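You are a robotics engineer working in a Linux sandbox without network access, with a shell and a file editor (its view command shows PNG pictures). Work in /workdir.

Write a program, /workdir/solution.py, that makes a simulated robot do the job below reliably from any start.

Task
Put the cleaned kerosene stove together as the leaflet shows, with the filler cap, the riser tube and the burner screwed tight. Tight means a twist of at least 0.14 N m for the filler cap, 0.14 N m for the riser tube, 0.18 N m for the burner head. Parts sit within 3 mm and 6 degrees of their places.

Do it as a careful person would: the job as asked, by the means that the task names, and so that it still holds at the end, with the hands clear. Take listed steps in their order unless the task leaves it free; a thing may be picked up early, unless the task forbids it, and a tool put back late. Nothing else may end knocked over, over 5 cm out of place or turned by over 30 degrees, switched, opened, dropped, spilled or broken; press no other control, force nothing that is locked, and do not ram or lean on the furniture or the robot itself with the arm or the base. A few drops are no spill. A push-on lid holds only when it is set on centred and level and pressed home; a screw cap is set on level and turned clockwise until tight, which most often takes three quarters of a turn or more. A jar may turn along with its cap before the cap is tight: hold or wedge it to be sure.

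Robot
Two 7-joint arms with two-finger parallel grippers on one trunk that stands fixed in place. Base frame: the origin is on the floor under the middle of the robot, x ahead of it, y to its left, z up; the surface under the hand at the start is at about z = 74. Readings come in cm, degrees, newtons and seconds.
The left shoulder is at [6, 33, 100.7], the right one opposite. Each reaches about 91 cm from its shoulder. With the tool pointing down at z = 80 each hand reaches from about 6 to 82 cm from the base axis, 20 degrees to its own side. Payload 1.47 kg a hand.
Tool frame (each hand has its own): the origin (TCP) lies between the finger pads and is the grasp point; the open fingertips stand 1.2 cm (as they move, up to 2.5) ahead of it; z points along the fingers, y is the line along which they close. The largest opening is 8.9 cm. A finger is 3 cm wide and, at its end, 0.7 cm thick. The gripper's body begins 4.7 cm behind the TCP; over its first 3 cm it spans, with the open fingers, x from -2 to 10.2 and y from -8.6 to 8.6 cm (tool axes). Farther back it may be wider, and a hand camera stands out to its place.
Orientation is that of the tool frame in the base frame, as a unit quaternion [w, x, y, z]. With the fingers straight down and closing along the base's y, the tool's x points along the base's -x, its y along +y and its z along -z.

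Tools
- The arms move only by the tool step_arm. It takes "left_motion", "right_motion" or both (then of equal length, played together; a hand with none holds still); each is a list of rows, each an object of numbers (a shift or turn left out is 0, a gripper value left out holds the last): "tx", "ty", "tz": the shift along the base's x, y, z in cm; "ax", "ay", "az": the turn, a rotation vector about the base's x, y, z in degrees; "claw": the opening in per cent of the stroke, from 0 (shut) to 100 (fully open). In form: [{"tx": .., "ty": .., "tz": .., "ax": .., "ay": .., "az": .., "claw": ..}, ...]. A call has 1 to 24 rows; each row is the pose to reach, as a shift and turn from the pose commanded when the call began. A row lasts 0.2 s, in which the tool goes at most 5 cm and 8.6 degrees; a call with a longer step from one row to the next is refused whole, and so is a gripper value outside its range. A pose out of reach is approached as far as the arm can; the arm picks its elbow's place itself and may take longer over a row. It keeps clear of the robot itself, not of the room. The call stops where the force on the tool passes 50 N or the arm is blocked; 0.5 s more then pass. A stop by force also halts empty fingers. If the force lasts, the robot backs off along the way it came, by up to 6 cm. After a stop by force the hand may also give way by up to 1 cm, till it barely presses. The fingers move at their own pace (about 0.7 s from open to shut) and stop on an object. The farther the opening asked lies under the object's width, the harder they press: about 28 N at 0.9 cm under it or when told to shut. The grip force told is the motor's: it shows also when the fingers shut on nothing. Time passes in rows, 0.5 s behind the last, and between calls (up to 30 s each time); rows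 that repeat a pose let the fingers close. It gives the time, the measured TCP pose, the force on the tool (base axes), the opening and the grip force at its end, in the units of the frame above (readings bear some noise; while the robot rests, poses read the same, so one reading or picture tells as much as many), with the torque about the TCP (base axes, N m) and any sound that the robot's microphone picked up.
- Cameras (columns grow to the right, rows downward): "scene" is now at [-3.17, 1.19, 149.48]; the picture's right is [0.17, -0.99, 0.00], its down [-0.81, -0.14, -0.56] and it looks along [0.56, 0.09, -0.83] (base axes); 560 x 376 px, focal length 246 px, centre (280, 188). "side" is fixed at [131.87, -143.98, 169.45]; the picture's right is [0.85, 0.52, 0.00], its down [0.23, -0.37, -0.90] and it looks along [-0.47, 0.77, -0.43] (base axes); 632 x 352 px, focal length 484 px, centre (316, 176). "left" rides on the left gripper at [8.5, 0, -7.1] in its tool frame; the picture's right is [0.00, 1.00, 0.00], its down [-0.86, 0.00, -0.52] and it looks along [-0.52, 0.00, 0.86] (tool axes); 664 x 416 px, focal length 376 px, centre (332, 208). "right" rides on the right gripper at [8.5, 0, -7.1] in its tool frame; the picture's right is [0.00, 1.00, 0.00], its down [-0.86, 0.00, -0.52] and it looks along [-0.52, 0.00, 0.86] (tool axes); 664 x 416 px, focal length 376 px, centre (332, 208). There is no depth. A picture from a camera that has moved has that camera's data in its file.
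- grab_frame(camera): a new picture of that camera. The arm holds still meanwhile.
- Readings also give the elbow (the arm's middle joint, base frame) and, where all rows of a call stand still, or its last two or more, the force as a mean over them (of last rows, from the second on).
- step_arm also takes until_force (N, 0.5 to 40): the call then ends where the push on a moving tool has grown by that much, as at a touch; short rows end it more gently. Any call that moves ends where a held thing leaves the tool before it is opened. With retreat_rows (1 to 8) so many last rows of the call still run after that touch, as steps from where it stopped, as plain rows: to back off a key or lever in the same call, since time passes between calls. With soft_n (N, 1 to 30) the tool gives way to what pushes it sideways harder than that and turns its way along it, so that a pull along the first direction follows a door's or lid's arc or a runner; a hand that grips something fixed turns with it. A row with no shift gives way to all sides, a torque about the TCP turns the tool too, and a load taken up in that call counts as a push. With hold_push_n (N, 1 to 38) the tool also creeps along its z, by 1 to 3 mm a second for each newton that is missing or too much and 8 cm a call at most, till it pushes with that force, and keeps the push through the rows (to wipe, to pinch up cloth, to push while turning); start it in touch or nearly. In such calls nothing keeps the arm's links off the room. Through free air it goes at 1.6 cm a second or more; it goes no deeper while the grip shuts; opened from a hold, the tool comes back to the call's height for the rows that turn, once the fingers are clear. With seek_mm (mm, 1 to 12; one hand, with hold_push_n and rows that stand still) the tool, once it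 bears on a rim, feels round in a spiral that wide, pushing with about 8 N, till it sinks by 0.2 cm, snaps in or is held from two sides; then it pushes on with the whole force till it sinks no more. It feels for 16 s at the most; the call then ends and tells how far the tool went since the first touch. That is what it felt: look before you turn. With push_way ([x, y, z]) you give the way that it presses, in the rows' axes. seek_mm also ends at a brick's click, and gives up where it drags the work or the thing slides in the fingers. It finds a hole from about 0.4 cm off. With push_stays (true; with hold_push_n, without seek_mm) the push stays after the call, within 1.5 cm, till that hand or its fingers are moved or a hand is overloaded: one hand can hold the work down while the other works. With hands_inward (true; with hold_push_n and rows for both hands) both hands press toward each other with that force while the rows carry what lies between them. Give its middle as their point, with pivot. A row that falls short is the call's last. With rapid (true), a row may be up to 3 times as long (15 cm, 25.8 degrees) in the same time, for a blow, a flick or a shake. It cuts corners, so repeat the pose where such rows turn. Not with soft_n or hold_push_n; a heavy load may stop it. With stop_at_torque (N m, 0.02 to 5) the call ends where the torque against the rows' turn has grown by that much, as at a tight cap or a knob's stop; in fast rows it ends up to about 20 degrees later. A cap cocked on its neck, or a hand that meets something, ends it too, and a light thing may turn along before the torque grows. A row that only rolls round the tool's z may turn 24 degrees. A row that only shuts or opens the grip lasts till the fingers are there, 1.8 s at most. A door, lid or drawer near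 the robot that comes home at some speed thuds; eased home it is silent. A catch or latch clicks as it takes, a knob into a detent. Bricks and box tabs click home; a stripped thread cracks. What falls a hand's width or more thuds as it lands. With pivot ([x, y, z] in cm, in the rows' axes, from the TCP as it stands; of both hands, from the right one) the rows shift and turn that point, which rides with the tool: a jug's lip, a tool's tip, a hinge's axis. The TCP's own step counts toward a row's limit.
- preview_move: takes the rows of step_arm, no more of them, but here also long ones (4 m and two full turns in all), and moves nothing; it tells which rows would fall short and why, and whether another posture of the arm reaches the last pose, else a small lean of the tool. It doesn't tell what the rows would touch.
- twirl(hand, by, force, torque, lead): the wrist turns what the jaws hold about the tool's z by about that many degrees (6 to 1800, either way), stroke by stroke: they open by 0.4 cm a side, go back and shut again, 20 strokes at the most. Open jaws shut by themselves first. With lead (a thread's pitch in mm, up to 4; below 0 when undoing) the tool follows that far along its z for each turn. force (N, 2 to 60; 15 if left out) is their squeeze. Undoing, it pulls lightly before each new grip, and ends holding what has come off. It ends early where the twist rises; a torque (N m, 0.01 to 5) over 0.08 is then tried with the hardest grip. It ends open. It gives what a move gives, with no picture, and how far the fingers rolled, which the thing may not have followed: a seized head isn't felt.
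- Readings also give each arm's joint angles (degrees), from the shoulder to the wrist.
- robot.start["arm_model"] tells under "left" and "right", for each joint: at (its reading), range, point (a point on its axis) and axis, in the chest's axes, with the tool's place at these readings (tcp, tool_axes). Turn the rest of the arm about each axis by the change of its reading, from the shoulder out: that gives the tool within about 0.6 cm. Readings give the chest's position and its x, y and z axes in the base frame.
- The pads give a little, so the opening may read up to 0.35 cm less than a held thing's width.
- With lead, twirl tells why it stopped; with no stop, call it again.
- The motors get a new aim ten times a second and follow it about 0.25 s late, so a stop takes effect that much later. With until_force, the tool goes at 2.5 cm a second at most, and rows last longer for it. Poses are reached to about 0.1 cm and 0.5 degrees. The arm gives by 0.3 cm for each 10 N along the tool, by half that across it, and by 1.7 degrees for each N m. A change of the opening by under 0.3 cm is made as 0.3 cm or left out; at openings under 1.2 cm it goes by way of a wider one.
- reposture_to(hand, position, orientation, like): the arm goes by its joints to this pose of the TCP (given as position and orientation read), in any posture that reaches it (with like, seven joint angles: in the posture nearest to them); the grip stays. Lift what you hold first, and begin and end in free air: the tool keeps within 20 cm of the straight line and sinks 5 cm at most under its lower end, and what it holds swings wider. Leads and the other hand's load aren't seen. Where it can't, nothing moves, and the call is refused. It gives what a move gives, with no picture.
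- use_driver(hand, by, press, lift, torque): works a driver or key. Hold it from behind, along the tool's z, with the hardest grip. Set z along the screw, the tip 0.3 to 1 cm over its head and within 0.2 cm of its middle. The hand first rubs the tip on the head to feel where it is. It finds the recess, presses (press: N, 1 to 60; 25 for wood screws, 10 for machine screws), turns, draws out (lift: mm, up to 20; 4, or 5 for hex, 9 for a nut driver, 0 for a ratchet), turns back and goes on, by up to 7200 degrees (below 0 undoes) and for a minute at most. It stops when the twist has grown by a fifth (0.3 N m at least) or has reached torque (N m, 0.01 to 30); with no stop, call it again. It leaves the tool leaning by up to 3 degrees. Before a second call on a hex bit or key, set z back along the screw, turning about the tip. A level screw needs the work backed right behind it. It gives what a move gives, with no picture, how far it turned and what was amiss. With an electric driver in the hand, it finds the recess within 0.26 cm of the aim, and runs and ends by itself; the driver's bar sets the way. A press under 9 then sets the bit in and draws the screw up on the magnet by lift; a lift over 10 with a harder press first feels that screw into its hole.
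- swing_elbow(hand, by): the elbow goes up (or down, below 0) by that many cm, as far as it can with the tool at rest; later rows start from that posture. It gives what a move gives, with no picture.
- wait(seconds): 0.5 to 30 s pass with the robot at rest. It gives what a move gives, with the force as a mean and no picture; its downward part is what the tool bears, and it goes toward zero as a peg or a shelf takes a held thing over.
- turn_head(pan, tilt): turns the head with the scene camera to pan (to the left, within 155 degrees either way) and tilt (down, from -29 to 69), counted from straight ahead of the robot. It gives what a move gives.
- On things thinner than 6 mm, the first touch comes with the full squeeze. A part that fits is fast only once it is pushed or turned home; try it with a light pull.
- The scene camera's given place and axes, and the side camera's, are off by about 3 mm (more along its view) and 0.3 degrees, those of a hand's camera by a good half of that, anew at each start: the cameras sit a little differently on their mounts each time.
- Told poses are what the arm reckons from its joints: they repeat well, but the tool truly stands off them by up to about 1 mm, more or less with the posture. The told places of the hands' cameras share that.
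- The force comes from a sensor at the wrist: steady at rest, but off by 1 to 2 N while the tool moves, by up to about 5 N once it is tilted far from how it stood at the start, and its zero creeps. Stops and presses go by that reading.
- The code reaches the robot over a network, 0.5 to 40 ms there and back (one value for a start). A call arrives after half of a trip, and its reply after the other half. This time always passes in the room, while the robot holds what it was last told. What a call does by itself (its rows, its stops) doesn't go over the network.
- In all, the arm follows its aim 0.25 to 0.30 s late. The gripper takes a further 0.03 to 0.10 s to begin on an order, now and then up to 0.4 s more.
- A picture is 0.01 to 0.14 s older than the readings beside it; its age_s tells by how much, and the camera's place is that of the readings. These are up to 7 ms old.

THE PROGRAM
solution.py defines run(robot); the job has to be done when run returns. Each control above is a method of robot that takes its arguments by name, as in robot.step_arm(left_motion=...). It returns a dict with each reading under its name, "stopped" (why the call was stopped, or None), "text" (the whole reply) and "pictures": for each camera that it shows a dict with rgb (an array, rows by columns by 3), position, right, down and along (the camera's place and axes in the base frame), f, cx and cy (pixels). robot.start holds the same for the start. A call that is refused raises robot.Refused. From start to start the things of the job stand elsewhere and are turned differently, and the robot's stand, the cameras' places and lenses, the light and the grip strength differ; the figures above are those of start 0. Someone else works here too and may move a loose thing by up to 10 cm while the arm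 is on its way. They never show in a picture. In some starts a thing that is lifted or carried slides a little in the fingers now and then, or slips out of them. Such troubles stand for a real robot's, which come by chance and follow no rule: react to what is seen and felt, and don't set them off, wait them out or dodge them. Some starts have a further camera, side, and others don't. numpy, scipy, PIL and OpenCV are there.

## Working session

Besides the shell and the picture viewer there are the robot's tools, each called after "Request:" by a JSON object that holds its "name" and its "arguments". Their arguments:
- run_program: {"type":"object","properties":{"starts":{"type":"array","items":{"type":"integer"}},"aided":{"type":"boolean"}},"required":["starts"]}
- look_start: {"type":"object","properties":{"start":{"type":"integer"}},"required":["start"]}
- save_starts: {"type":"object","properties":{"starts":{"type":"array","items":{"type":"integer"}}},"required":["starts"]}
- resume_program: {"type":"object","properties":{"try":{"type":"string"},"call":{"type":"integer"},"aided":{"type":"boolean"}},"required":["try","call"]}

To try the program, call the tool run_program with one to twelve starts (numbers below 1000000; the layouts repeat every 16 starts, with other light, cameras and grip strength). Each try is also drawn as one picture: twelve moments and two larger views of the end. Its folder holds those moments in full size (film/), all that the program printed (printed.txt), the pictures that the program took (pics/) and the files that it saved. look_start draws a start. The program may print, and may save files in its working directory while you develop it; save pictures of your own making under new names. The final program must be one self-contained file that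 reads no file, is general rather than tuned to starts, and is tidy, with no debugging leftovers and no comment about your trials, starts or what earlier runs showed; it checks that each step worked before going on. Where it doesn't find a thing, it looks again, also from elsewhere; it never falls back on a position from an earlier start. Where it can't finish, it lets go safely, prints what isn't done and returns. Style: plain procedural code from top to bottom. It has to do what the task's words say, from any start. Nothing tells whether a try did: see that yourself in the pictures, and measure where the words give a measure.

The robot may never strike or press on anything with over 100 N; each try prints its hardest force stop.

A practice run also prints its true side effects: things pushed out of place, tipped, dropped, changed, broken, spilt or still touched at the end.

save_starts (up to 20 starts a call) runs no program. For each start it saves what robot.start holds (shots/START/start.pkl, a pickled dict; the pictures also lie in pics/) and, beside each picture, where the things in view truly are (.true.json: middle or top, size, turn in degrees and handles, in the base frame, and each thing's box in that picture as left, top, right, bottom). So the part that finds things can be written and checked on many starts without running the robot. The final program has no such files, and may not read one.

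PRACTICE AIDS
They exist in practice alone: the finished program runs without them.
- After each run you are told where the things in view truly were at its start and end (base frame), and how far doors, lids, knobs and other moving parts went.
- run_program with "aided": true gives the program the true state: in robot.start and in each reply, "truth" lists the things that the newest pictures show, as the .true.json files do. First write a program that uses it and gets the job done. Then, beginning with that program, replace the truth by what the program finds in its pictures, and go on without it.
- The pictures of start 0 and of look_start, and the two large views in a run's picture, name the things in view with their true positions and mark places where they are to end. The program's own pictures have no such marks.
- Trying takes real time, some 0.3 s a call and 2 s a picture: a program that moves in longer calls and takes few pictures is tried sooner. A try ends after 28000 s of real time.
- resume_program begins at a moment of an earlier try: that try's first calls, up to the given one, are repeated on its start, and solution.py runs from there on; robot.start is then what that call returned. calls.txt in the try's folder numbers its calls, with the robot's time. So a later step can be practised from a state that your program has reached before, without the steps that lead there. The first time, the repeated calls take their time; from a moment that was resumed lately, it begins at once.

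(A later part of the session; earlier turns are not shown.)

```bash
cd /workdir && cat src/30_fit.py src/35_search.py
```

```text
# ------------------------------------------------------- fitting shapes to edges
# A view is a picture with its camera's pose 'T' and with the shapes that may
# hide something in it, 'hiders', as (mesh, pose) pairs.


def project(view, points):
    """Pixels and depths of points."""
    c = (np.asarray(points, float) - view['T'][:3, 3]) @ view['T'][:3, :3]
    depth = np.maximum(c[..., 2], 0.5)
    return view['f'] * c[..., :2] / depth[..., None] + view['centre'], depth


def rays(view, pixels):
    d = (np.asarray(pixels, float) - view['centre']) / view['f']
    return np.concatenate([d, np.ones_like(d[..., :1])], -1) @ view['T'][:3, :3].T


def on_level(view, pixels, z):
    """Where the rays through pixels meet the height z."""
    d, eye = rays(view, pixels), view['T'][:3, 3]
    return eye + d * ((z - eye[2]) / np.minimum(d[..., 2:], -1e-3))


def inside(view, pixels, margin=2):
    h, w = view['rgb'].shape[:2]
    return ((pixels >= margin) & (pixels <= np.array([w, h]) - 1 - margin)).all(-1)


def sample(image, pixels):
    u = np.asarray(pixels, np.float32)
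    flat = u.reshape(len(u), -1, 2)
    out = cv2.remap(image, flat, None, cv2.INTER_LINEAR, borderMode=cv2.BORDER_REPLICATE)
    return out.reshape(u.shape[:-1] + image.shape[2:])


def facing(view, shape, T):
    eye = apply(np.linalg.inv(T), view['T'][:3, 3])
    return ((eye - shape['V'][shape['F'][:, 0]]) * shape['N']).sum(1) > 0


def covered(view, shapes, pixels, depth):
    """Which of the pixels show one of the shapes nearer than the given depth."""
    hit = np.zeros(len(pixels), bool)
    for shape, T in shapes if len(pixels) else ():
        u, d = project(view, apply(T, shape['V']))
        F = shape['F'][facing(view, shape, T)]
        F = F[(u[F].max(1) > pixels.min(0)).all(1) & (u[F].min(1) < pixels.max(0)).all(1) & (d[F].min(1) > 0.5)]
        corners = np.dstack([u[F], np.ones(F.shape)])
        solid = np.abs(np.linalg.det(corners)) > 1e-4
        if solid.any():
            inverse = np.linalg.inv(corners[solid]).transpose(2, 1, 0).astype(np.float32)
            weights = np.c_[pixels, np.ones(len(pixels))].astype(np.float32) @ inverse
            i, j = np.nonzero(weights.min(0) > -1e-4)
            nearness = (weights[:, i, j].T / d[F[solid]][j]).sum(1)
            hit[i[nearness * np.broadcast_to(depth, hit.shape)[i] > 1]] = True
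    return hit


def outline(view, shape, T, spacing=3.0, rim=False):
    """Points on the shape's visible edges, or on its silhouette alone (rim).

    Returns their own coordinates, their pixels, the outward normals, and which lie on a contour.
    """
    front = facing(view, shape, T)
    E = shape['E']
    contour = front[E[:, 2]] != front[E[:, 3]]
    use = contour | (shape['sharp'] & front[E[:, 2]] & (not rim))
    E, contour = E[use], contour[use]
    E = np.where(front[E[:, 2:3]], E, E[:, [1, 0, 3, 2]])
    u, _ = project(view, apply(T, shape['V']))
    along = u[E[:, 1]] - u[E[:, 0]]
    length = np.linalg.norm(along, axis=1) + 1e-9
    ends = np.cumsum(length)
    at = np.arange(spacing / 2, ends[-1], max(spacing, ends[-1] / 1500))
    k = np.searchsorted(ends, at)
    back = ((ends[k] - at) / length[k])[:, None]
    own = shape['V'][E[k, 0]] * back + shape['V'][E[k, 1]] * (1 - back)
    normal = along[k, ::-1] * [-1, 1] / length[k, None]
    pixels, depth = project(view, apply(T, own))
    seen = inside(view, pixels, 3)
    seen[seen] = ~covered(view, [(shape, T)], (pixels + 0.3 * normal * contour[k, None])[seen], depth[seen] - 0.12)
    if rim:
        seen[seen] = ~covered(view, [(shape, T)], (pixels + 1.5 * normal)[seen], 1e3)
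    for side in (-2, 2):
        seen[seen] = ~covered(view, view['hiders'], (pixels + side * normal)[seen], depth[seen])
    return own[seen], pixels[seen], normal[seen], contour[k][seen]


def edge_peaks(view, pixels, normal, reach):
    """Offsets and strengths (0 to 1) of the picture's edges across each point."""
    s = np.arange(-reach - 1, reach + 1.01, 0.5)
    line = pixels[:, None] + normal[:, None] * s[:, None]
    side = normal[:, None, ::-1] * [-1, 1]
    strip = sum(sample(view['rgb'], line + k * side) for k in (-1, 0, 1)) / 3
    step = strip[:, 2:] - strip[:, :-2]
    grey = step.mean(2, keepdims=True)
    slope = np.sqrt(grey[..., 0] ** 2 + ((step - grey) ** 2).sum(2))
    a, b, c = slope[:, :-2], slope[:, 1:-1], slope[:, 2:]
    peak = (b > a) & (b >= c)
    offset = s[2:-2] + np.where(peak, 0.25 * (a - c) / np.minimum(a - 2 * b + c, -1e-6), 0)
    contrast = (b / (3.0 + 0.05 * strip[:, 2:-2].mean(2))) ** 2
    return offset, peak * contrast / (1 + contrast) * np.sqrt(b / (b.max(1, keepdims=True) + 1e-6))


def fit(shape, T, views, spread, reach=(6, 3, 2), prior=None, rim=False):
    """Moves the shape (if None, each view's own) onto the edges in the views.

    spread says how far it may be from the prior pose: cm along and degrees about
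    that pose's own axes. Returns the pose and the share of its edges that are seen.
    """
    prior = T if prior is None else prior
    stiffness = np.diag(1 / np.r_[spread[:3], np.radians(spread[3:])] ** 2)
    support = 0.0
    for far in reach:
        found = []
        for view in views:
            own, pixels, normal, contour = outline(view, shape or view['shape'], T, rim=rim)
            if len(own):
                found.append((view, own, pixels, normal, np.where(contour, 1, 0.5), *edge_peaks(view, pixels, normal, far)))
        if not found:
            return T, 0.0
        for width in np.geomspace(far * 0.6, max(far * 0.2, 0.6), 6):
            away = np.r_[(T[:3, 3] - prior[:3, 3]) @ prior[:3, :3], np.radians(rotvec(prior[:3, :3].T @ T[:3, :3]))]
            A, b, agree, total = stiffness.copy(), -stiffness @ away, 0.0, 0.0
            for view, own, pixels, normal, weight, offset, strength in found:
                P = apply(T, own)
                u, depth = project(view, P)
                miss = offset - ((u - pixels) * normal).sum(1)[:, None]
                w = strength * np.exp(-0.5 * (miss / width) ** 2)
                mass = w.sum(1)
                g = np.c_[view['f'] * normal, -((u - view['centre']) * normal).sum(1)] / depth[:, None]
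                g = g @ view['T'][:3, :3].T
                J = np.c_[g @ prior[:3, :3], np.cross(P - T[:3, 3], g) @ prior[:3, :3]]
                trust = 0.2 * weight / (mass + 0.25)
                A += J.T @ (J * (trust * mass)[:, None])
                b += J.T @ (trust * (w * miss).sum(1))
                agree, total = agree + weight @ w.max(1), total + weight.sum()
            d = np.linalg.solve(A, b)
            T = frame(cv2.Rodrigues(prior[:3, :3] @ d[3:])[0] @ T[:3, :3], T[:3, 3] + prior[:3, :3] @ d[:3])
            support = agree / max(total, 20)
    return T, support

# ------------------------------------------------------------ searching for things

BRASS, DARK, RED, GREY, PLAIN = 2, 3, 4, 5, 6
TONES = {'pan ring': DARK, 'flame cap': DARK, 'flame ring': None, 'leg': None, 'pump plunger': RED, 'board': GREY, 'rack': GREY}
LEVEL = ('tank body', 'tank fittings', 'rack blocks', *PLATES)
TEMPLATES = {}


def middle(name):
    V = SHAPES[name]['V']
    return (V.min(0) + V.max(0)) / 2


def rests(name):
    """The rotations in which a thing can rest on a flat top, but for its heading."""
    if name in PROFILES and name not in LEVEL:
        half = np.array(PROFILES[name], float)
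        hull = cv2.convexHull(np.float32(np.r_[half, half * [-1, 1]]))[:, 0]
        sides = np.roll(hull, -1, 0) - hull
        tilts = {round(abs(heading(side))) for side in sides if np.linalg.norm(side) > 1.1}
        return [rot(Y, tilt) for tilt in sorted(tilts) if tilt < 170 or 'ring' not in name]
    return [rot(X, 90), rot(X, -90)] if name == 'leg' else [np.eye(3)]


def template(name, R):
    """For the thing turned by R and seen from above: 40 points on its silhouette and 24 on any of its edges.

    Each comes with its outward normal, about the thing's middle and in its own axes.
    """
    eye = frame(R.T @ rot(X, 180), middle(name) + R.T @ Z * 40)
    view = {'T': eye, 'f': 800, 'centre': np.array([500, 500]), 'rgb': np.empty((1000, 1000, 0)), 'hiders': []}
    points = []
    for rim, count in ((True, 40), (False, 24)):
        own, pixels, normal, _ = outline(view, SHAPES[name], np.eye(4), rim=rim)
        order = np.argsort(np.arctan2(*(pixels - 500).T))
        pick = order[np.arange(count) * len(order) // count]
        points.append(np.stack([own[pick] - middle(name), normal[pick] @ eye[:3, :2].T]))
    return np.concatenate(points, 1).astype(np.float32)


def brass(rgb):
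    """How surely each pixel is yellowish, or so bright that it has no colour left."""
    r, g, b = np.moveaxis(rgb, -1, 0)
    yellow = np.minimum(((r - b) / (r + b + 10) - 0.12) / 0.15, ((g - b) / (np.abs(r - b) + 5) - 0.2) / 0.2)
    return np.clip(np.maximum(yellow, (rgb.min(-1) - 215) / 20), 0, 1)


def silhouettes(view, shapes):
    mask = np.zeros(view['rgb'].shape[:2], np.uint8)
    for shape, T in shapes:
        for corners in project(view, apply(T, shape['V']))[0][shape['F']]:
            cv2.fillConvexPoly(mask, np.int32(np.clip(corners, -9999, 9999)), 1)
    return mask


def cues(view, blur):
    """For each pixel: the direction of its edge (two numbers), its four tones and whether it is in plain view."""
    if ('cues', blur) not in view:
        light = np.log(view['rgb'] + 12)
        gx, gy = (cv2.Sobel(light, -1, k, 1 - k, scale=1 / 8) for k in (1, 0))
        xx, yy, xy = (gx * gx).sum(2), (gy * gy).sum(2), (gx * gy).sum(2)
        edges = np.dstack([xx - yy, 2 * xy]) / (xx + yy + 0.004)[..., None]
        red = np.clip(3 * (light[..., 0] + light[..., 2] - 2 * light[..., 1]) - 1, 0, 1)
        grey = np.clip(4 * (light[..., 0] - light[..., 2]), -9, 0.5)
        maps = np.dstack([edges * (1 + blur / 3), brass(view['rgb']), -2.5 * light.mean(2), red, grey])
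        maps = cv2.GaussianBlur(maps, (0, 0), blur)
        plain = cv2.erode(1 - silhouettes(view, view['hiders'][:2]), np.ones((7, 7)), borderValue=0)
        view['cues', blur] = np.dstack([maps, plain]).reshape(-1, 7)
    return view['cues', blur]


def cues_at(view, blur, u):
    """The cues at pixels, which are given as columns and rows."""
    h, w = view['rgb'].shape[:2]
    return cues(view, blur).take(np.clip(u[1] + 0.5, 0, h - 1).astype(int) * w + np.clip(u[0] + 0.5, 0, w - 1).astype(int), 0)


def templates(name, rotations, eye):
    """The template for each of many poses, and its rotation; eye points from each to the camera."""
    if name not in TEMPLATES:
        turned = [rot(Y, -a) for a in range(0, 181, 10)] if name in PROFILES else rests(name)
        TEMPLATES[name] = np.array([template(name, R) for R in turned])
    if name not in PROFILES:
        return np.argmax(rotations[:, 2] @ np.array([rest[2] for rest in rests(name)]).T, 1), rotations
    axis = rotations[:, :, 2]
    side = np.cross(axis, eye) + 1e-6
    sine = np.linalg.norm(side, axis=1)
    side /= sine[:, None]
    slant = np.degrees(np.arctan2(sine, (axis * eye).sum(1)))
    return np.round(slant / 10).astype(int), np.stack([np.cross(side, axis), side, axis], 2)


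def likeness(name, views, centres, rotations, blur, step=1):
    """How well the views show the thing at each of many poses of its middle; about 1 at best."""
    total, seen = np.zeros((2, len(centres)))
    tone, rim = TONES.get(name, BRASS), 40 // step
    for view in views:
        some = inside(view, project(view, centres)[0], -12 * np.abs(SHAPES[name]['V'][:, :2]).max())
        eye = view['T'][:3, 3] - centres[some]
        which, R = templates(name, rotations[some], eye)
        own = TEMPLATES[name][:, :, ::step][which]
        points, normals = (own @ np.float32(R.transpose(0, 2, 1) @ view['T'][:3, :3])[:, None]).transpose(1, 3, 0, 2)
        points = points - np.float32(eye @ view['T'][:3, :3]).T[:, :, None]
        slope = points[:2] / np.maximum(points[2], 0.5)
        n = normals[:2] - slope * normals[2]
        n /= np.sqrt(n[0] ** 2 + n[1] ** 2 + 1e-9)
        u = slope * np.float32(view['f']) + np.float32(view['centre'])[:, None, None]
        on = cues_at(view, blur, u)
        within, beyond = (cues_at(view, blur, (u + side * (1 + blur) * n)[..., :rim]) for side in (-1, 1))
        score = ((on[..., 0] * (n[0] ** 2 - n[1] ** 2) + on[..., 1] * 2 * n[0] * n[1]) * on[..., PLAIN]).mean(1)
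        if tone:
            contrast = (np.clip(within[..., tone] - beyond[..., tone], -1, 1) * on[:, :rim, PLAIN]).mean(1)
            score = 0.6 * score + (0.4 * contrast if tone != RED else np.minimum(contrast, 0.25))
        if tone in (DARK, None):
            score -= 0.5 * (within[..., BRASS] * on[:, :rim, PLAIN]).mean(1)
        total[some] += score
        seen[some] += on[..., PLAIN].mean(1)
    return total / (np.maximum(seen, min(0.8 * len(views), 1.5)) + 0.1 * min(len(views), 2))


def promising(name, views, spots):
    """The spots where the views show the thing's colour."""
    tone = TONES.get(name, BRASS)
    if tone not in (BRASS, RED) or name == 'rack blocks':
        return spots
    shown = np.zeros(len(spots), bool)
    for height in (1.5, 3, 7):
        there = np.array([cues_at(view, 3, project(view, np.c_[spots, np.full(len(spots), TABLE + height)])[0].T) for view in views])
        shown |= (there[..., tone] * there[..., PLAIN]).sum(0) > 0.25 * there[..., PLAIN].sum(0)
    if not shown.any():
        return spots
    return spots[cKDTree(spots[shown]).query(spots, distance_upper_bound=5)[0] < (4 if tone == RED else 1)]


def ground(points):
    """The height of the table, or of the plate on it, under each point."""
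    height = np.full(points.shape[:-1], TABLE)
    for name, (low, high) in PLATES.items():
        if name in POSES:
            own = apply(np.linalg.inv(POSES[name]), points)
            height[(own[..., 0] > low[0]) & (own[..., 0] < high[0]) & (own[..., 1] > low[1]) & (own[..., 1] < high[1])] += PLATE
    return height


def resting(name, centres, rotations):
    """The heights at which the middle of a thing so placed and turned touches the ground."""
    if name in LEVEL:
        return np.full(len(centres), TABLE + middle(name)[2])
    points = (POINTS[name][::1 + len(POINTS[name]) // 500] - middle(name)) @ rotations.transpose(0, 2, 1)
    return (ground(points + centres[:, None]) - points[..., 2]).max(1) + PLATE * (name == 'pan ring')


def search(name, views, spots, count=12):
    """The likeliest poses of a thing that rests near one of the spots (x, y), the best first, with their likeness."""
    size = np.ptp(SHAPES[name]['V'], axis=0).max()
    spots = promising(name, views, spots)
    if size > 30:
        spots = spots[np.unique(np.round(spots / 1.5), axis=0, return_index=True)[1]]
    centres = np.c_[spots, np.zeros(len(spots))]
    floor = TABLE if name in LEVEL else ground(centres)
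    found = []
    for rest in rests(name):
        centres[:, 2] = floor + resting(name, np.zeros((1, 3)), rest[None]) - TABLE
        round_ = name in PROFILES and abs(rest[2, 2]) > 0.99
        for yaw in np.arange(0, 360, 360 if round_ else 30 if size < 10 else 8):
            R = rot(Z, yaw) @ rest
            score = likeness(name, views, centres, np.broadcast_to(R, (len(spots), 3, 3)), 6 if size > 30 else 3, 2)
            found += [(score[i], centres[i].copy(), R) for i in np.argsort(-score)[:40]]
    seeds = []
    for score, centre, R in sorted(found, key=lambda f: -f[0]):
        if len(seeds) < count and all(np.linalg.norm(centre - c) > 1.5 or angle(R[:, 2], S[:, 2]) > 35 for c, S in seeds):
            seeds.append((centre, R))
    best = []
    for T, score in sorted((anneal(name, views, *seed, size) for seed in seeds), key=lambda f: -f[1]):
        if all(distance(T, other)[0] > 0.5 or angle(T[:3, 2], other[:3, 2]) > 12 for other, _ in best):
            best.append((T, score))
    return best


def anneal(name, views, centre, R, size):
    """Climbs to the likeliest low resting pose near the given one by trying ever smaller changes."""
    chance = np.random.default_rng(0)
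    lean = 0 if name in LEVEL else 0.8 / size
    for width, blur in ((1, 3), (1, 3), (0.7, 2), (0.5, 2), (0.5, 1), (0.35, 1), (0.25, 1), (0.15, 1)):
        change = chance.normal(0, width, (200, 6)) * [0.5, 0.5, 0, lean, lean, 1.2 / size]
        change[:80, 3:5], change[0] = 0, 0
        centres, rotations = centre + change[:, :3], Rotation.from_rotvec(change[:, 3:]).as_matrix() @ R
        centres[:, 2] = resting(name, centres, rotations)
        score = likeness(name, views, centres, rotations, blur)
        best = np.argmax(score - 0.4 * centres[:, 2])
        centre, R = centres[best], rotations[best]
    return frame(R, centre - R @ middle(name)), score[best]


def refine(name, T, views, reach=(4, 2.5, 2)):
    """Fits the pose of a resting thing from a close guess; where the ground is even, it lies flat on it."""
    spread = np.array([0.5, 0.5, 0.5, 5, 5, 5.0])
    floor = ground(apply(T, POINTS[name]))
    if name in ('tank', *PLATES):
        T, spread = frame(rot(Z, heading(T[:3, 0])), [*T[:2, 3], TABLE]), [0.5, 0.5, 0.08, 0.15, 0.15, 4]
    elif abs(T[2, 2]) > 0.98 and np.ptp(floor[apply(T, POINTS[name])[:, 2] < T[2, 3] + 9]) == 0 or abs(T[2, 2]) > 0.995:
        R, centre = swing(T[:3, 2], Z * T[2, 2]) @ T[:3, :3], apply(T, middle(name))
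        centre[2] = resting(name, centre[None], R[None])[0]
        T, spread = frame(R, centre - R @ middle(name)), [0.5, 0.5, 0.08, 0.7, 0.7, 5]
    return fit(SHAPES[name], T, views, spread, reach)


def candidates(name, views, spots):
    """Fitted poses of a thing that rests near one of the spots, the best first, each with its merit."""
    guesses = search({'tank': 'tank body', 'rack': 'rack blocks'}.get(name, name), views, spots)
    if name == 'tank':
        rotations = np.array([rot(Z, yaw) for yaw in range(0, 360, 2)])
        centres = guesses[0][0][:3, 3] + rotations @ middle('tank fittings')
        score = likeness('tank fittings', views, centres, rotations, 2)
        peaks = np.nonzero(score == ndimage.maximum_filter1d(score, 15, mode='wrap'))[0]
        guesses = [anneal('tank fittings', views, centres[i], rotations[i], 18) for i in sorted(peaks, key=lambda i: -score[i])[:3]]
    elif name in PLATES:
        both = [T @ turn(Z, half) for T, _ in guesses[:2] for half in (0, 180)]
        guesses = sorted((anneal(name, views, apply(T, middle(name)), T[:3, :3], 30) for T in both), key=lambda f: -f[1])
    found = []
    for T, score in guesses[:5]:
        if score > 0.7 * guesses[0][1]:
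            T, support = refine(name, T, views)
            found.append((T, (score + support) / 2 - 0.06 * (T[2, 2] < -0.9)))
    return sorted(found, key=lambda f: -f[1])
```

```bash
cd /workdir && cat src/40_arms.py src/45_camera.py src/50_travel.py src/55_survey.py
```

```text
# ---------------------------------------------------------------------- arms

HANDS = ('left', 'right')
CAMERA_AXES = Rotation.from_matrix(np.array([[0, 1, 0], [-0.8563, 0, -0.5165], [-0.5165, 0, 0.8563]]).T).as_matrix()
STROKE = 8.89


def other(hand):
    return HANDS[1 - HANDS.index(hand)]


class Trouble(Exception):
    """A step did not work out; the message says which."""


def call(control, **arguments):
    reply = getattr(STATE['robot'], control)(**arguments)
    STATE['now'] = reply
    return reply


def reading(hand, what):
    return np.array(STATE['now'][hand + '_' + what], float)


def gap(hand):
    return float(reading(hand, 'finger_gap'))


def told_pose(hand):
    return frame(Rotation.from_quat(np.roll(reading(hand, 'orientation'), -1)).as_matrix(), reading(hand, 'position'))


def tool(hand):
    """The tool's pose, in the same reckoning as the hand's last picture."""
    return STATE[hand]['bias'] @ told_pose(hand)


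def pointing_down(azimuth, p=(0, 0, 0)):
    """The tool pose with the fingers straight down and the camera toward the azimuth."""
    return frame(rot(Z, azimuth) @ rot(X, 180), p)


def forward(hand, q):
    """The tool's pose, the joints' axes and points on them, for the joint angles q."""
    model = STATE['robot'].start['arm_model'][hand]
    R, t = np.eye(3), np.array(STATE['robot'].start['chest position'])
    axes, points = np.array(model['axis']), np.array(model['point'])
    for i, change in enumerate(np.radians(q - np.array(model['at']))):
        after = R @ cv2.Rodrigues(axes[i] * change)[0]
        at = R @ points[i] + t
        R, t = after, at - after @ points[i]
        axes[i], points[i] = R @ axes[i], at
    return frame(R @ np.array(model['tool_axes']).T, R @ model['tcp'] + t), axes, points


def limits(hand):
    return np.array(STATE['robot'].start['arm_model'][hand]['range']).T


def inverse(hand, T, q, relax=25, spare=4):
    """Joint angles near q that reach T, eased toward a plain posture; None if there are none."""
    low, high = limits(hand)
    q = np.array(q, float)
    for i in range(relax + 12):
        now, axes, points = forward(hand, q)
        error = np.r_[(T[:3, 3] - now[:3, 3]) / 30, cv2.Rodrigues(T[:3, :3] @ now[:3, :3].T)[0].ravel()]
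        if i >= relax and np.linalg.norm(error) < 2e-3:
            return q if (q > low + spare).all() and (q < high - spare).all() else None
        J = np.r_[np.cross(axes, now[:3, 3] - points).T / 30, axes.T]
        solve = J.T @ np.linalg.inv(J @ J.T + 1e-3 * np.eye(6))
        step = solve @ error
        if i < relax:
            pull = np.maximum(low + 30 - q, 0) - np.maximum(q - high + 30, 0) - q * [0, 0, 0.3, 0, 0.05, 0, 0]
            step += (np.eye(7) - solve @ J) @ np.radians(pull)
        q += np.degrees(step * min(1, 0.5 / (np.abs(step).max() + 1e-9)))
        if i < relax:
            q[4::2] = (q[4::2] + 180) % 360 - 180
    return None


def posture(hand, T):
    """Plain elbow-up joint angles for the tool pose T, or None."""
    side = 1 if hand == 'right' else -1
    toward = heading(apply(T, [0, 0, -24]) - [6, -33 * side, 0])
    upright = swing(T[:3, 2], -Z) @ T[:3, 0]
    roll = (side * (toward - heading(upright)) + 180) % 360 - 180
    return inverse(hand, T, [side * toward, -10, 0, 120, 0, 70, roll])


def between(A, B, share):
    R = Rotation.from_rotvec(rotvec(B[:3, :3] @ A[:3, :3].T) * share, degrees=True).as_matrix()
    return frame(R @ A[:3, :3], A[:3, 3] + share * (B[:3, 3] - A[:3, 3]))


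def distance(A, B):
    """The shift and the turn from one pose to another."""
    return np.linalg.norm(A[:3, 3] - B[:3, 3]), np.linalg.norm(rotvec(B[:3, :3] @ A[:3, :3].T))


def row(move=(0, 0, 0), spin=(0, 0, 0), opening=None):
    values = dict(zip(('tx', 'ty', 'tz', 'ax', 'ay', 'az'), map(float, np.r_[move, spin])))
    if opening is not None:
        values['claw'] = float(np.clip(100 * opening / STROKE, 0, 100))
    return values


def play(hand, rows, **options):
    return call('step_arm', **{hand + '_motion': rows}, **options)


def move(hand, T, pace=2.5, opening=None, **options):
    """Moves the tool straight to T at pace cm a row. Returns why it was stopped, or None."""
    start = tool(hand)
    way, spin = T[:3, 3] - start[:3, 3], rotvec(T[:3, :3] @ start[:3, :3].T)
    count = int(max(1, np.linalg.norm(way) / pace + 0.99, np.linalg.norm(spin) / 7 + 0.99))
    shares = np.r_[0, np.arange(1, count + 1) / count, 1]
    if pace > 1 and count > 1:
        shares = np.r_[0, np.arange(0.4, count) / count, 1, 1]
    for k in range(0, len(shares) - 1, 24):
        reply = play(hand, [row(way * s, spin * s, opening) for s in shares[k + 1:k + 25] - shares[k]], **options)
        if reply['stopped']:
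            return reply['stopped']
    return None


def settle(hand, T, opening=None):
    """Moves to T and takes up what that move falls short."""
    move(hand, T, opening=opening)
    for _ in range(3):
        off, turned = distance(tool(hand), T)
        if off < 0.06 and turned < 0.3:
            break
        move(hand, T)


def set_gap(hand, opening):
    play(hand, [row(opening=opening)] * 2)

# ------------------------------------------------------------------- cameras

TOLD_MOUNT = {'left': frame(CAMERA_AXES, (8.53, 0, -7.12)), 'right': frame(CAMERA_AXES, (8.53, 0, -6.95))}


def look(hand):
    """Takes a picture with the hand's camera."""
    picture = STATE['robot'].grab_frame(camera=hand)['pictures'][hand]
    axes = Rotation.from_matrix(np.array([picture['right'], picture['down'], picture['along']]).T).as_matrix()
    T = frame(axes, picture['position']) @ np.linalg.inv(TOLD_MOUNT[hand])
    STATE[hand]['bias'] = T @ np.linalg.inv(told_pose(hand))
    rgb = cv2.GaussianBlur(picture['rgb'].astype(np.float32), (0, 0), 0.6)
    hiders = [(finger_shape(gap(hand)), T), (knuckle_shape(gap(hand)), T)]
    return {'rgb': rgb, 'T': T @ STATE[hand]['mount'], 'f': picture['f'], 'tool': T, 'hand': hand, 'hiders': hiders,
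            'centre': np.array([picture['cx'], picture['cy']]) - 0.5}


def calibrate(hand, views):
    """Finds how the camera sits on its mount from the fingers' outlines at several openings."""
    seen = [{**view, 'T': TOLD_MOUNT[hand], 'hiders': [(view['hiders'][1][0], np.eye(4))], 'shape': view['hiders'][0][0]} for view in views]
    centre = shift(TOLD_MOUNT[hand][:3, 3])
    for view in seen:
        view['shape'] = {**view['shape'], 'V': view['shape']['V'] - centre[:3, 3]}
    tries = [fit(None, centre @ shift(dx, 0, dz), seen, [0.25] * 3 + [0.17] * 3, (12, 7, 4, 2, 2), centre, True)
             for dx, dz in ((0, 0), (0.25, 0.25), (-0.25, -0.25))]
    T, support = max(tries, key=lambda t: t[1])
    STATE[hand]['mount'] = centre @ np.linalg.inv(T) @ TOLD_MOUNT[hand]
    for view in views:
        view['T'] = view['tool'] @ STATE[hand]['mount']
    return support


def camera_pose(hand, target, azimuth, slant, range_):
    """The tool pose that puts the camera range_ from the target, on the azimuth's side and slant from above it."""
    R = rot(Z, azimuth) @ rot(Y, slant - 31.1) @ rot(X, 180)
    eye = np.asarray(target, float) - R @ CAMERA_AXES[:, 2] * range_
    return frame(R, eye - R @ TOLD_MOUNT[hand][:3, 3])

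# -------------------------------------------------------------------- travel

MARGINS = np.array([0.1, 0.1, 0.15, 0.15, 0.4, 0.4, 0.8, 0.8, 0.8, 1.2])


def hand_points(T, opening):
    boxes = [np.mgrid[tuple(slice(a, b, 1j * (2 + (b - a) // 1.5)) for a, b in zip(*corners))] for corners in hand_boxes(opening)]
    return apply(T, np.vstack([grid.reshape(3, -1).T for grid in boxes]))


def obstacles(hand, *but):
    """Points on what the hand must keep clear of: the other hand, and all on the table but the named things."""
    but = [*but, *(STATE[side]['load'] for side in HANDS)]
    things = [apply(T, POINTS[kind(name)]) for name, T in POSES.items() if name not in but]
    return np.vstack([STATE['clutter'], hand_points(tool(other(hand)), gap(other(hand)))] + things)


def clearance(T, opening, points):
    """How far the hand at T is from the points and the table, beyond a margin for each of its parts."""
    boxes = hand_boxes(opening)
    own = apply(np.linalg.inv(T), points)
    own = own[(np.abs(own - [0, 0, -12]) < [14, 13, 19]).all(1), None]
    apart = np.maximum(boxes[:, 0] - own, own - boxes[:, 1]).max(2).min(0, initial=4)
    above = T[2, 3] + np.minimum(boxes[:, 0] * T[2, :3], boxes[:, 1] * T[2, :3]).sum(1) - TABLE
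    return (np.minimum(apart, above) - MARGINS).min()


def arm_clearance(hand, q, tree):
    joints = forward(hand, q)[2]
    forearm = np.r_[np.linspace(joints[3], joints[4], 8), np.linspace(joints[4], joints[6], 3)]
    return min(tree.query(forearm, distance_upper_bound=20)[0].min(), forearm[:, 2].min() - TABLE) - 7


def way_is_clear(hand, postures, tree, margin):
    """Whether the arm, the hand and its load keep the margin on the way through these postures."""
    load = STATE[hand]['load']
    for a, b in zip(postures, postures[1:]):
        for q in np.linspace(a, b, int(np.abs(b - a) @ [0.5, 0.5, 0.4, 0.4, 0.2, 0.2, 0.1]) + 2):
            T = forward(hand, q)[0]
            room = min(clearance(T, gap(hand), tree.data), arm_clearance(hand, q, tree))
            if load:
                points = apply(T @ STATE[hand]['grip'], POINTS[kind(load)][::4])
                room = min(room, tree.query(points, distance_upper_bound=4)[0].min(), points[:, 2].min() - TABLE)
            if room < margin:
                return False
    return True


def jump(hand, T, q):
    """Takes the arm by its joints to T. Returns whether it got there."""
    told = np.linalg.inv(STATE[hand]['bias']) @ T
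    try:
        call('reposture_to', hand=hand, position=told[:3, 3].tolist(), like=q.tolist(),
             orientation=np.roll(Rotation.from_matrix(told[:3, :3]).as_quat(), 1).tolist())
    except STATE['robot'].Refused:
        return False
    return distance(tool(hand), T)[0] < 1


def raised(T, z):
    return shift(0, 0, max(0, z - T[2, 3])) @ T


def go(hand, T, opening=None):
    """Takes the tool to T over or round what is in the way; both ends are free from above."""
    tree = cKDTree(obstacles(hand))
    start, now = tool(hand), reading(hand, 'joint angles')
    low, high = sorted((start[2, 3], T[2, 3]))
    across = unit(np.cross(T[:3, 3] - start[:3, 3], Z))
    levels = [low, (low + high) / 2] * int(high - low > 4) + list(high + np.array([0, 3, 6, 10, 15, 20, 26]))
    for margin, aside, level in [(m, a, z) for m in (2.0, 0.8) for a in (0, 8, -8, 16, -16) for z in levels]:
        A, B = raised(start, level), raised(T, level)
        poses = [shift(across * aside) @ between(A, B, 0.5)] * (aside != 0) + [B]
        postures = [inverse(hand, A, now, 0, 0)] + [posture(hand, P) for P in poses]
        if any(q is None for q in postures) or not way_is_clear(hand, postures, tree, margin):
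            continue
        if distance(tool(hand), A)[0] > 0.3:
            move(hand, A)
        if all(jump(hand, P, q) for P, q in zip(poses, postures[1:])):
            if opening is not None and abs(opening - gap(hand)) > 0.15:
                set_gap(hand, opening)
            if distance(tool(hand), T)[0] > 0.3 and move(hand, T):
                raise Trouble('the %s hand met something on its way' % hand)
            return
        start, now = tool(hand), reading(hand, 'joint angles')
    raise Trouble('the %s hand has no clear way' % hand)


def park(hand):
    side = 1 if hand == 'left' else -1
    T = pointing_down(-90 * side, (24, 52 * side, 112))
    if distance(tool(hand), T)[0] > 3:
        go(hand, T)


def engage(hand):
    """Makes room for the hand by putting the other one aside."""
    park(other(hand))
# -------------------------------------------------------------------- survey

STATIONS = {'right': [(44, -33, 90, 12), (34, -18, 0, 22), (44, 0, -80, 15), (55, -14, 140, 22)],
            'left': [(48, 42, -90, 12), (36, 26, 0, 22), (46, 8, 80, 15), (57, 30, -140, 22)]}
SMALL = ('filler cap', 'spirit cup', 'burner head', 'riser tube', 'flame cap', 'flame ring', 'pump plunger')
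TOP = np.mgrid[16:84:0.8, -56:62:0.8].reshape(2, -1).T


def overview(hand, aside=(0, 0)):
    """Pictures of the hand's half of the table from high above it."""
    engage(hand)
    views = []
    for (x, y, azimuth, slant), opening in zip(STATIONS[hand], (STROKE, 6.5, 4.0, STROKE)):
        go(hand, camera_pose(hand, (x + aside[0], y + aside[1], TABLE), azimuth, slant, 45), opening)
        views.append(look(hand))
    return views


def vacant(name, spots):
    """The spots that no other thing is known to take up."""
    others = [apply(T, POINTS[kind(thing)]) for thing, T in POSES.items() if thing != name]
    points = np.vstack([p[p[:, 2] > TABLE + PLATE + 0.3] for p in others])
    spots = spots[cKDTree(points[:, :2]).query(spots, distance_upper_bound=1)[0] > 0.7]
    return spots[cKDTree(STATE['clutter'][:, :2]).query(spots, distance_upper_bound=2)[0] > 1.5]


def find_clutter(views, least):
    """Points that fill the large, light things which are no part of the stove, such as the leaflet.

    Those that cover less than least cm2 are left out.
    """
    grid = np.mgrid[30:105:2, -70:70:2, TABLE + 0.5:TABLE + 29:2].transpose(1, 2, 3, 0)
    seen, empty = np.zeros((2, *grid.shape[:3]), bool)
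    for view in views:
        maps = cues(view, 1).reshape(*view['rgb'].shape[:2], -1)
        light = (maps[..., BRASS] > 0.5) | (maps[..., DARK] < np.median(maps[..., DARK][maps[..., PLAIN] > 0]) - 0.7)
        light = cv2.morphologyEx(np.float32(light), cv2.MORPH_CLOSE, np.ones((25, 25)))
        u = project(view, grid)[0]
        plain = cues_at(view, 1, np.moveaxis(u, -1, 0))[..., PLAIN] > 0
        seen |= plain
        empty |= plain & (sample(light, u) < 0.5)
    feet = grid[:, :, 0]
    stove = cKDTree(np.vstack([apply(T, POINTS[kind(name)])[:, :2] for name, T in POSES.items()]))
    footprint = ndimage.binary_opening((seen & ~empty)[..., 0] & (stove.query(feet[..., :2])[0] > 3), np.ones((3, 3)))
    labels = ndimage.label(footprint)[0]
    footprint &= 4 * np.bincount(labels.ravel())[labels] >= least
    return grid[footprint[..., None] & ~empty]


def survey():
    """Calibrates the cameras and finds all things."""
    views = {}
    for hand in HANDS:
        views[hand] = overview(hand)
        calibrate(hand, views[hand])
    every = views['left'] + views['right']
    find_all(every)


def find_all(every):
    for name in ('board', 'rack', 'tank', 'pan ring'):
        POSES[name], merit = candidates(name, every, TOP)[0]
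        note(name, merit)
    POSES.update({leg: POSES['rack'] @ slot for leg, slot in zip(LEGS, RACK_SLOTS)})
    STATE['clutter'] = find_clutter(every, 160)
    for name in SMALL:
        POSES[name], merit = candidates(name, every, vacant(name, TOP))[0]
        note(name, merit)
    STATE['clutter'] = find_clutter(every, 36)


def note(name, merit):
    pass
```

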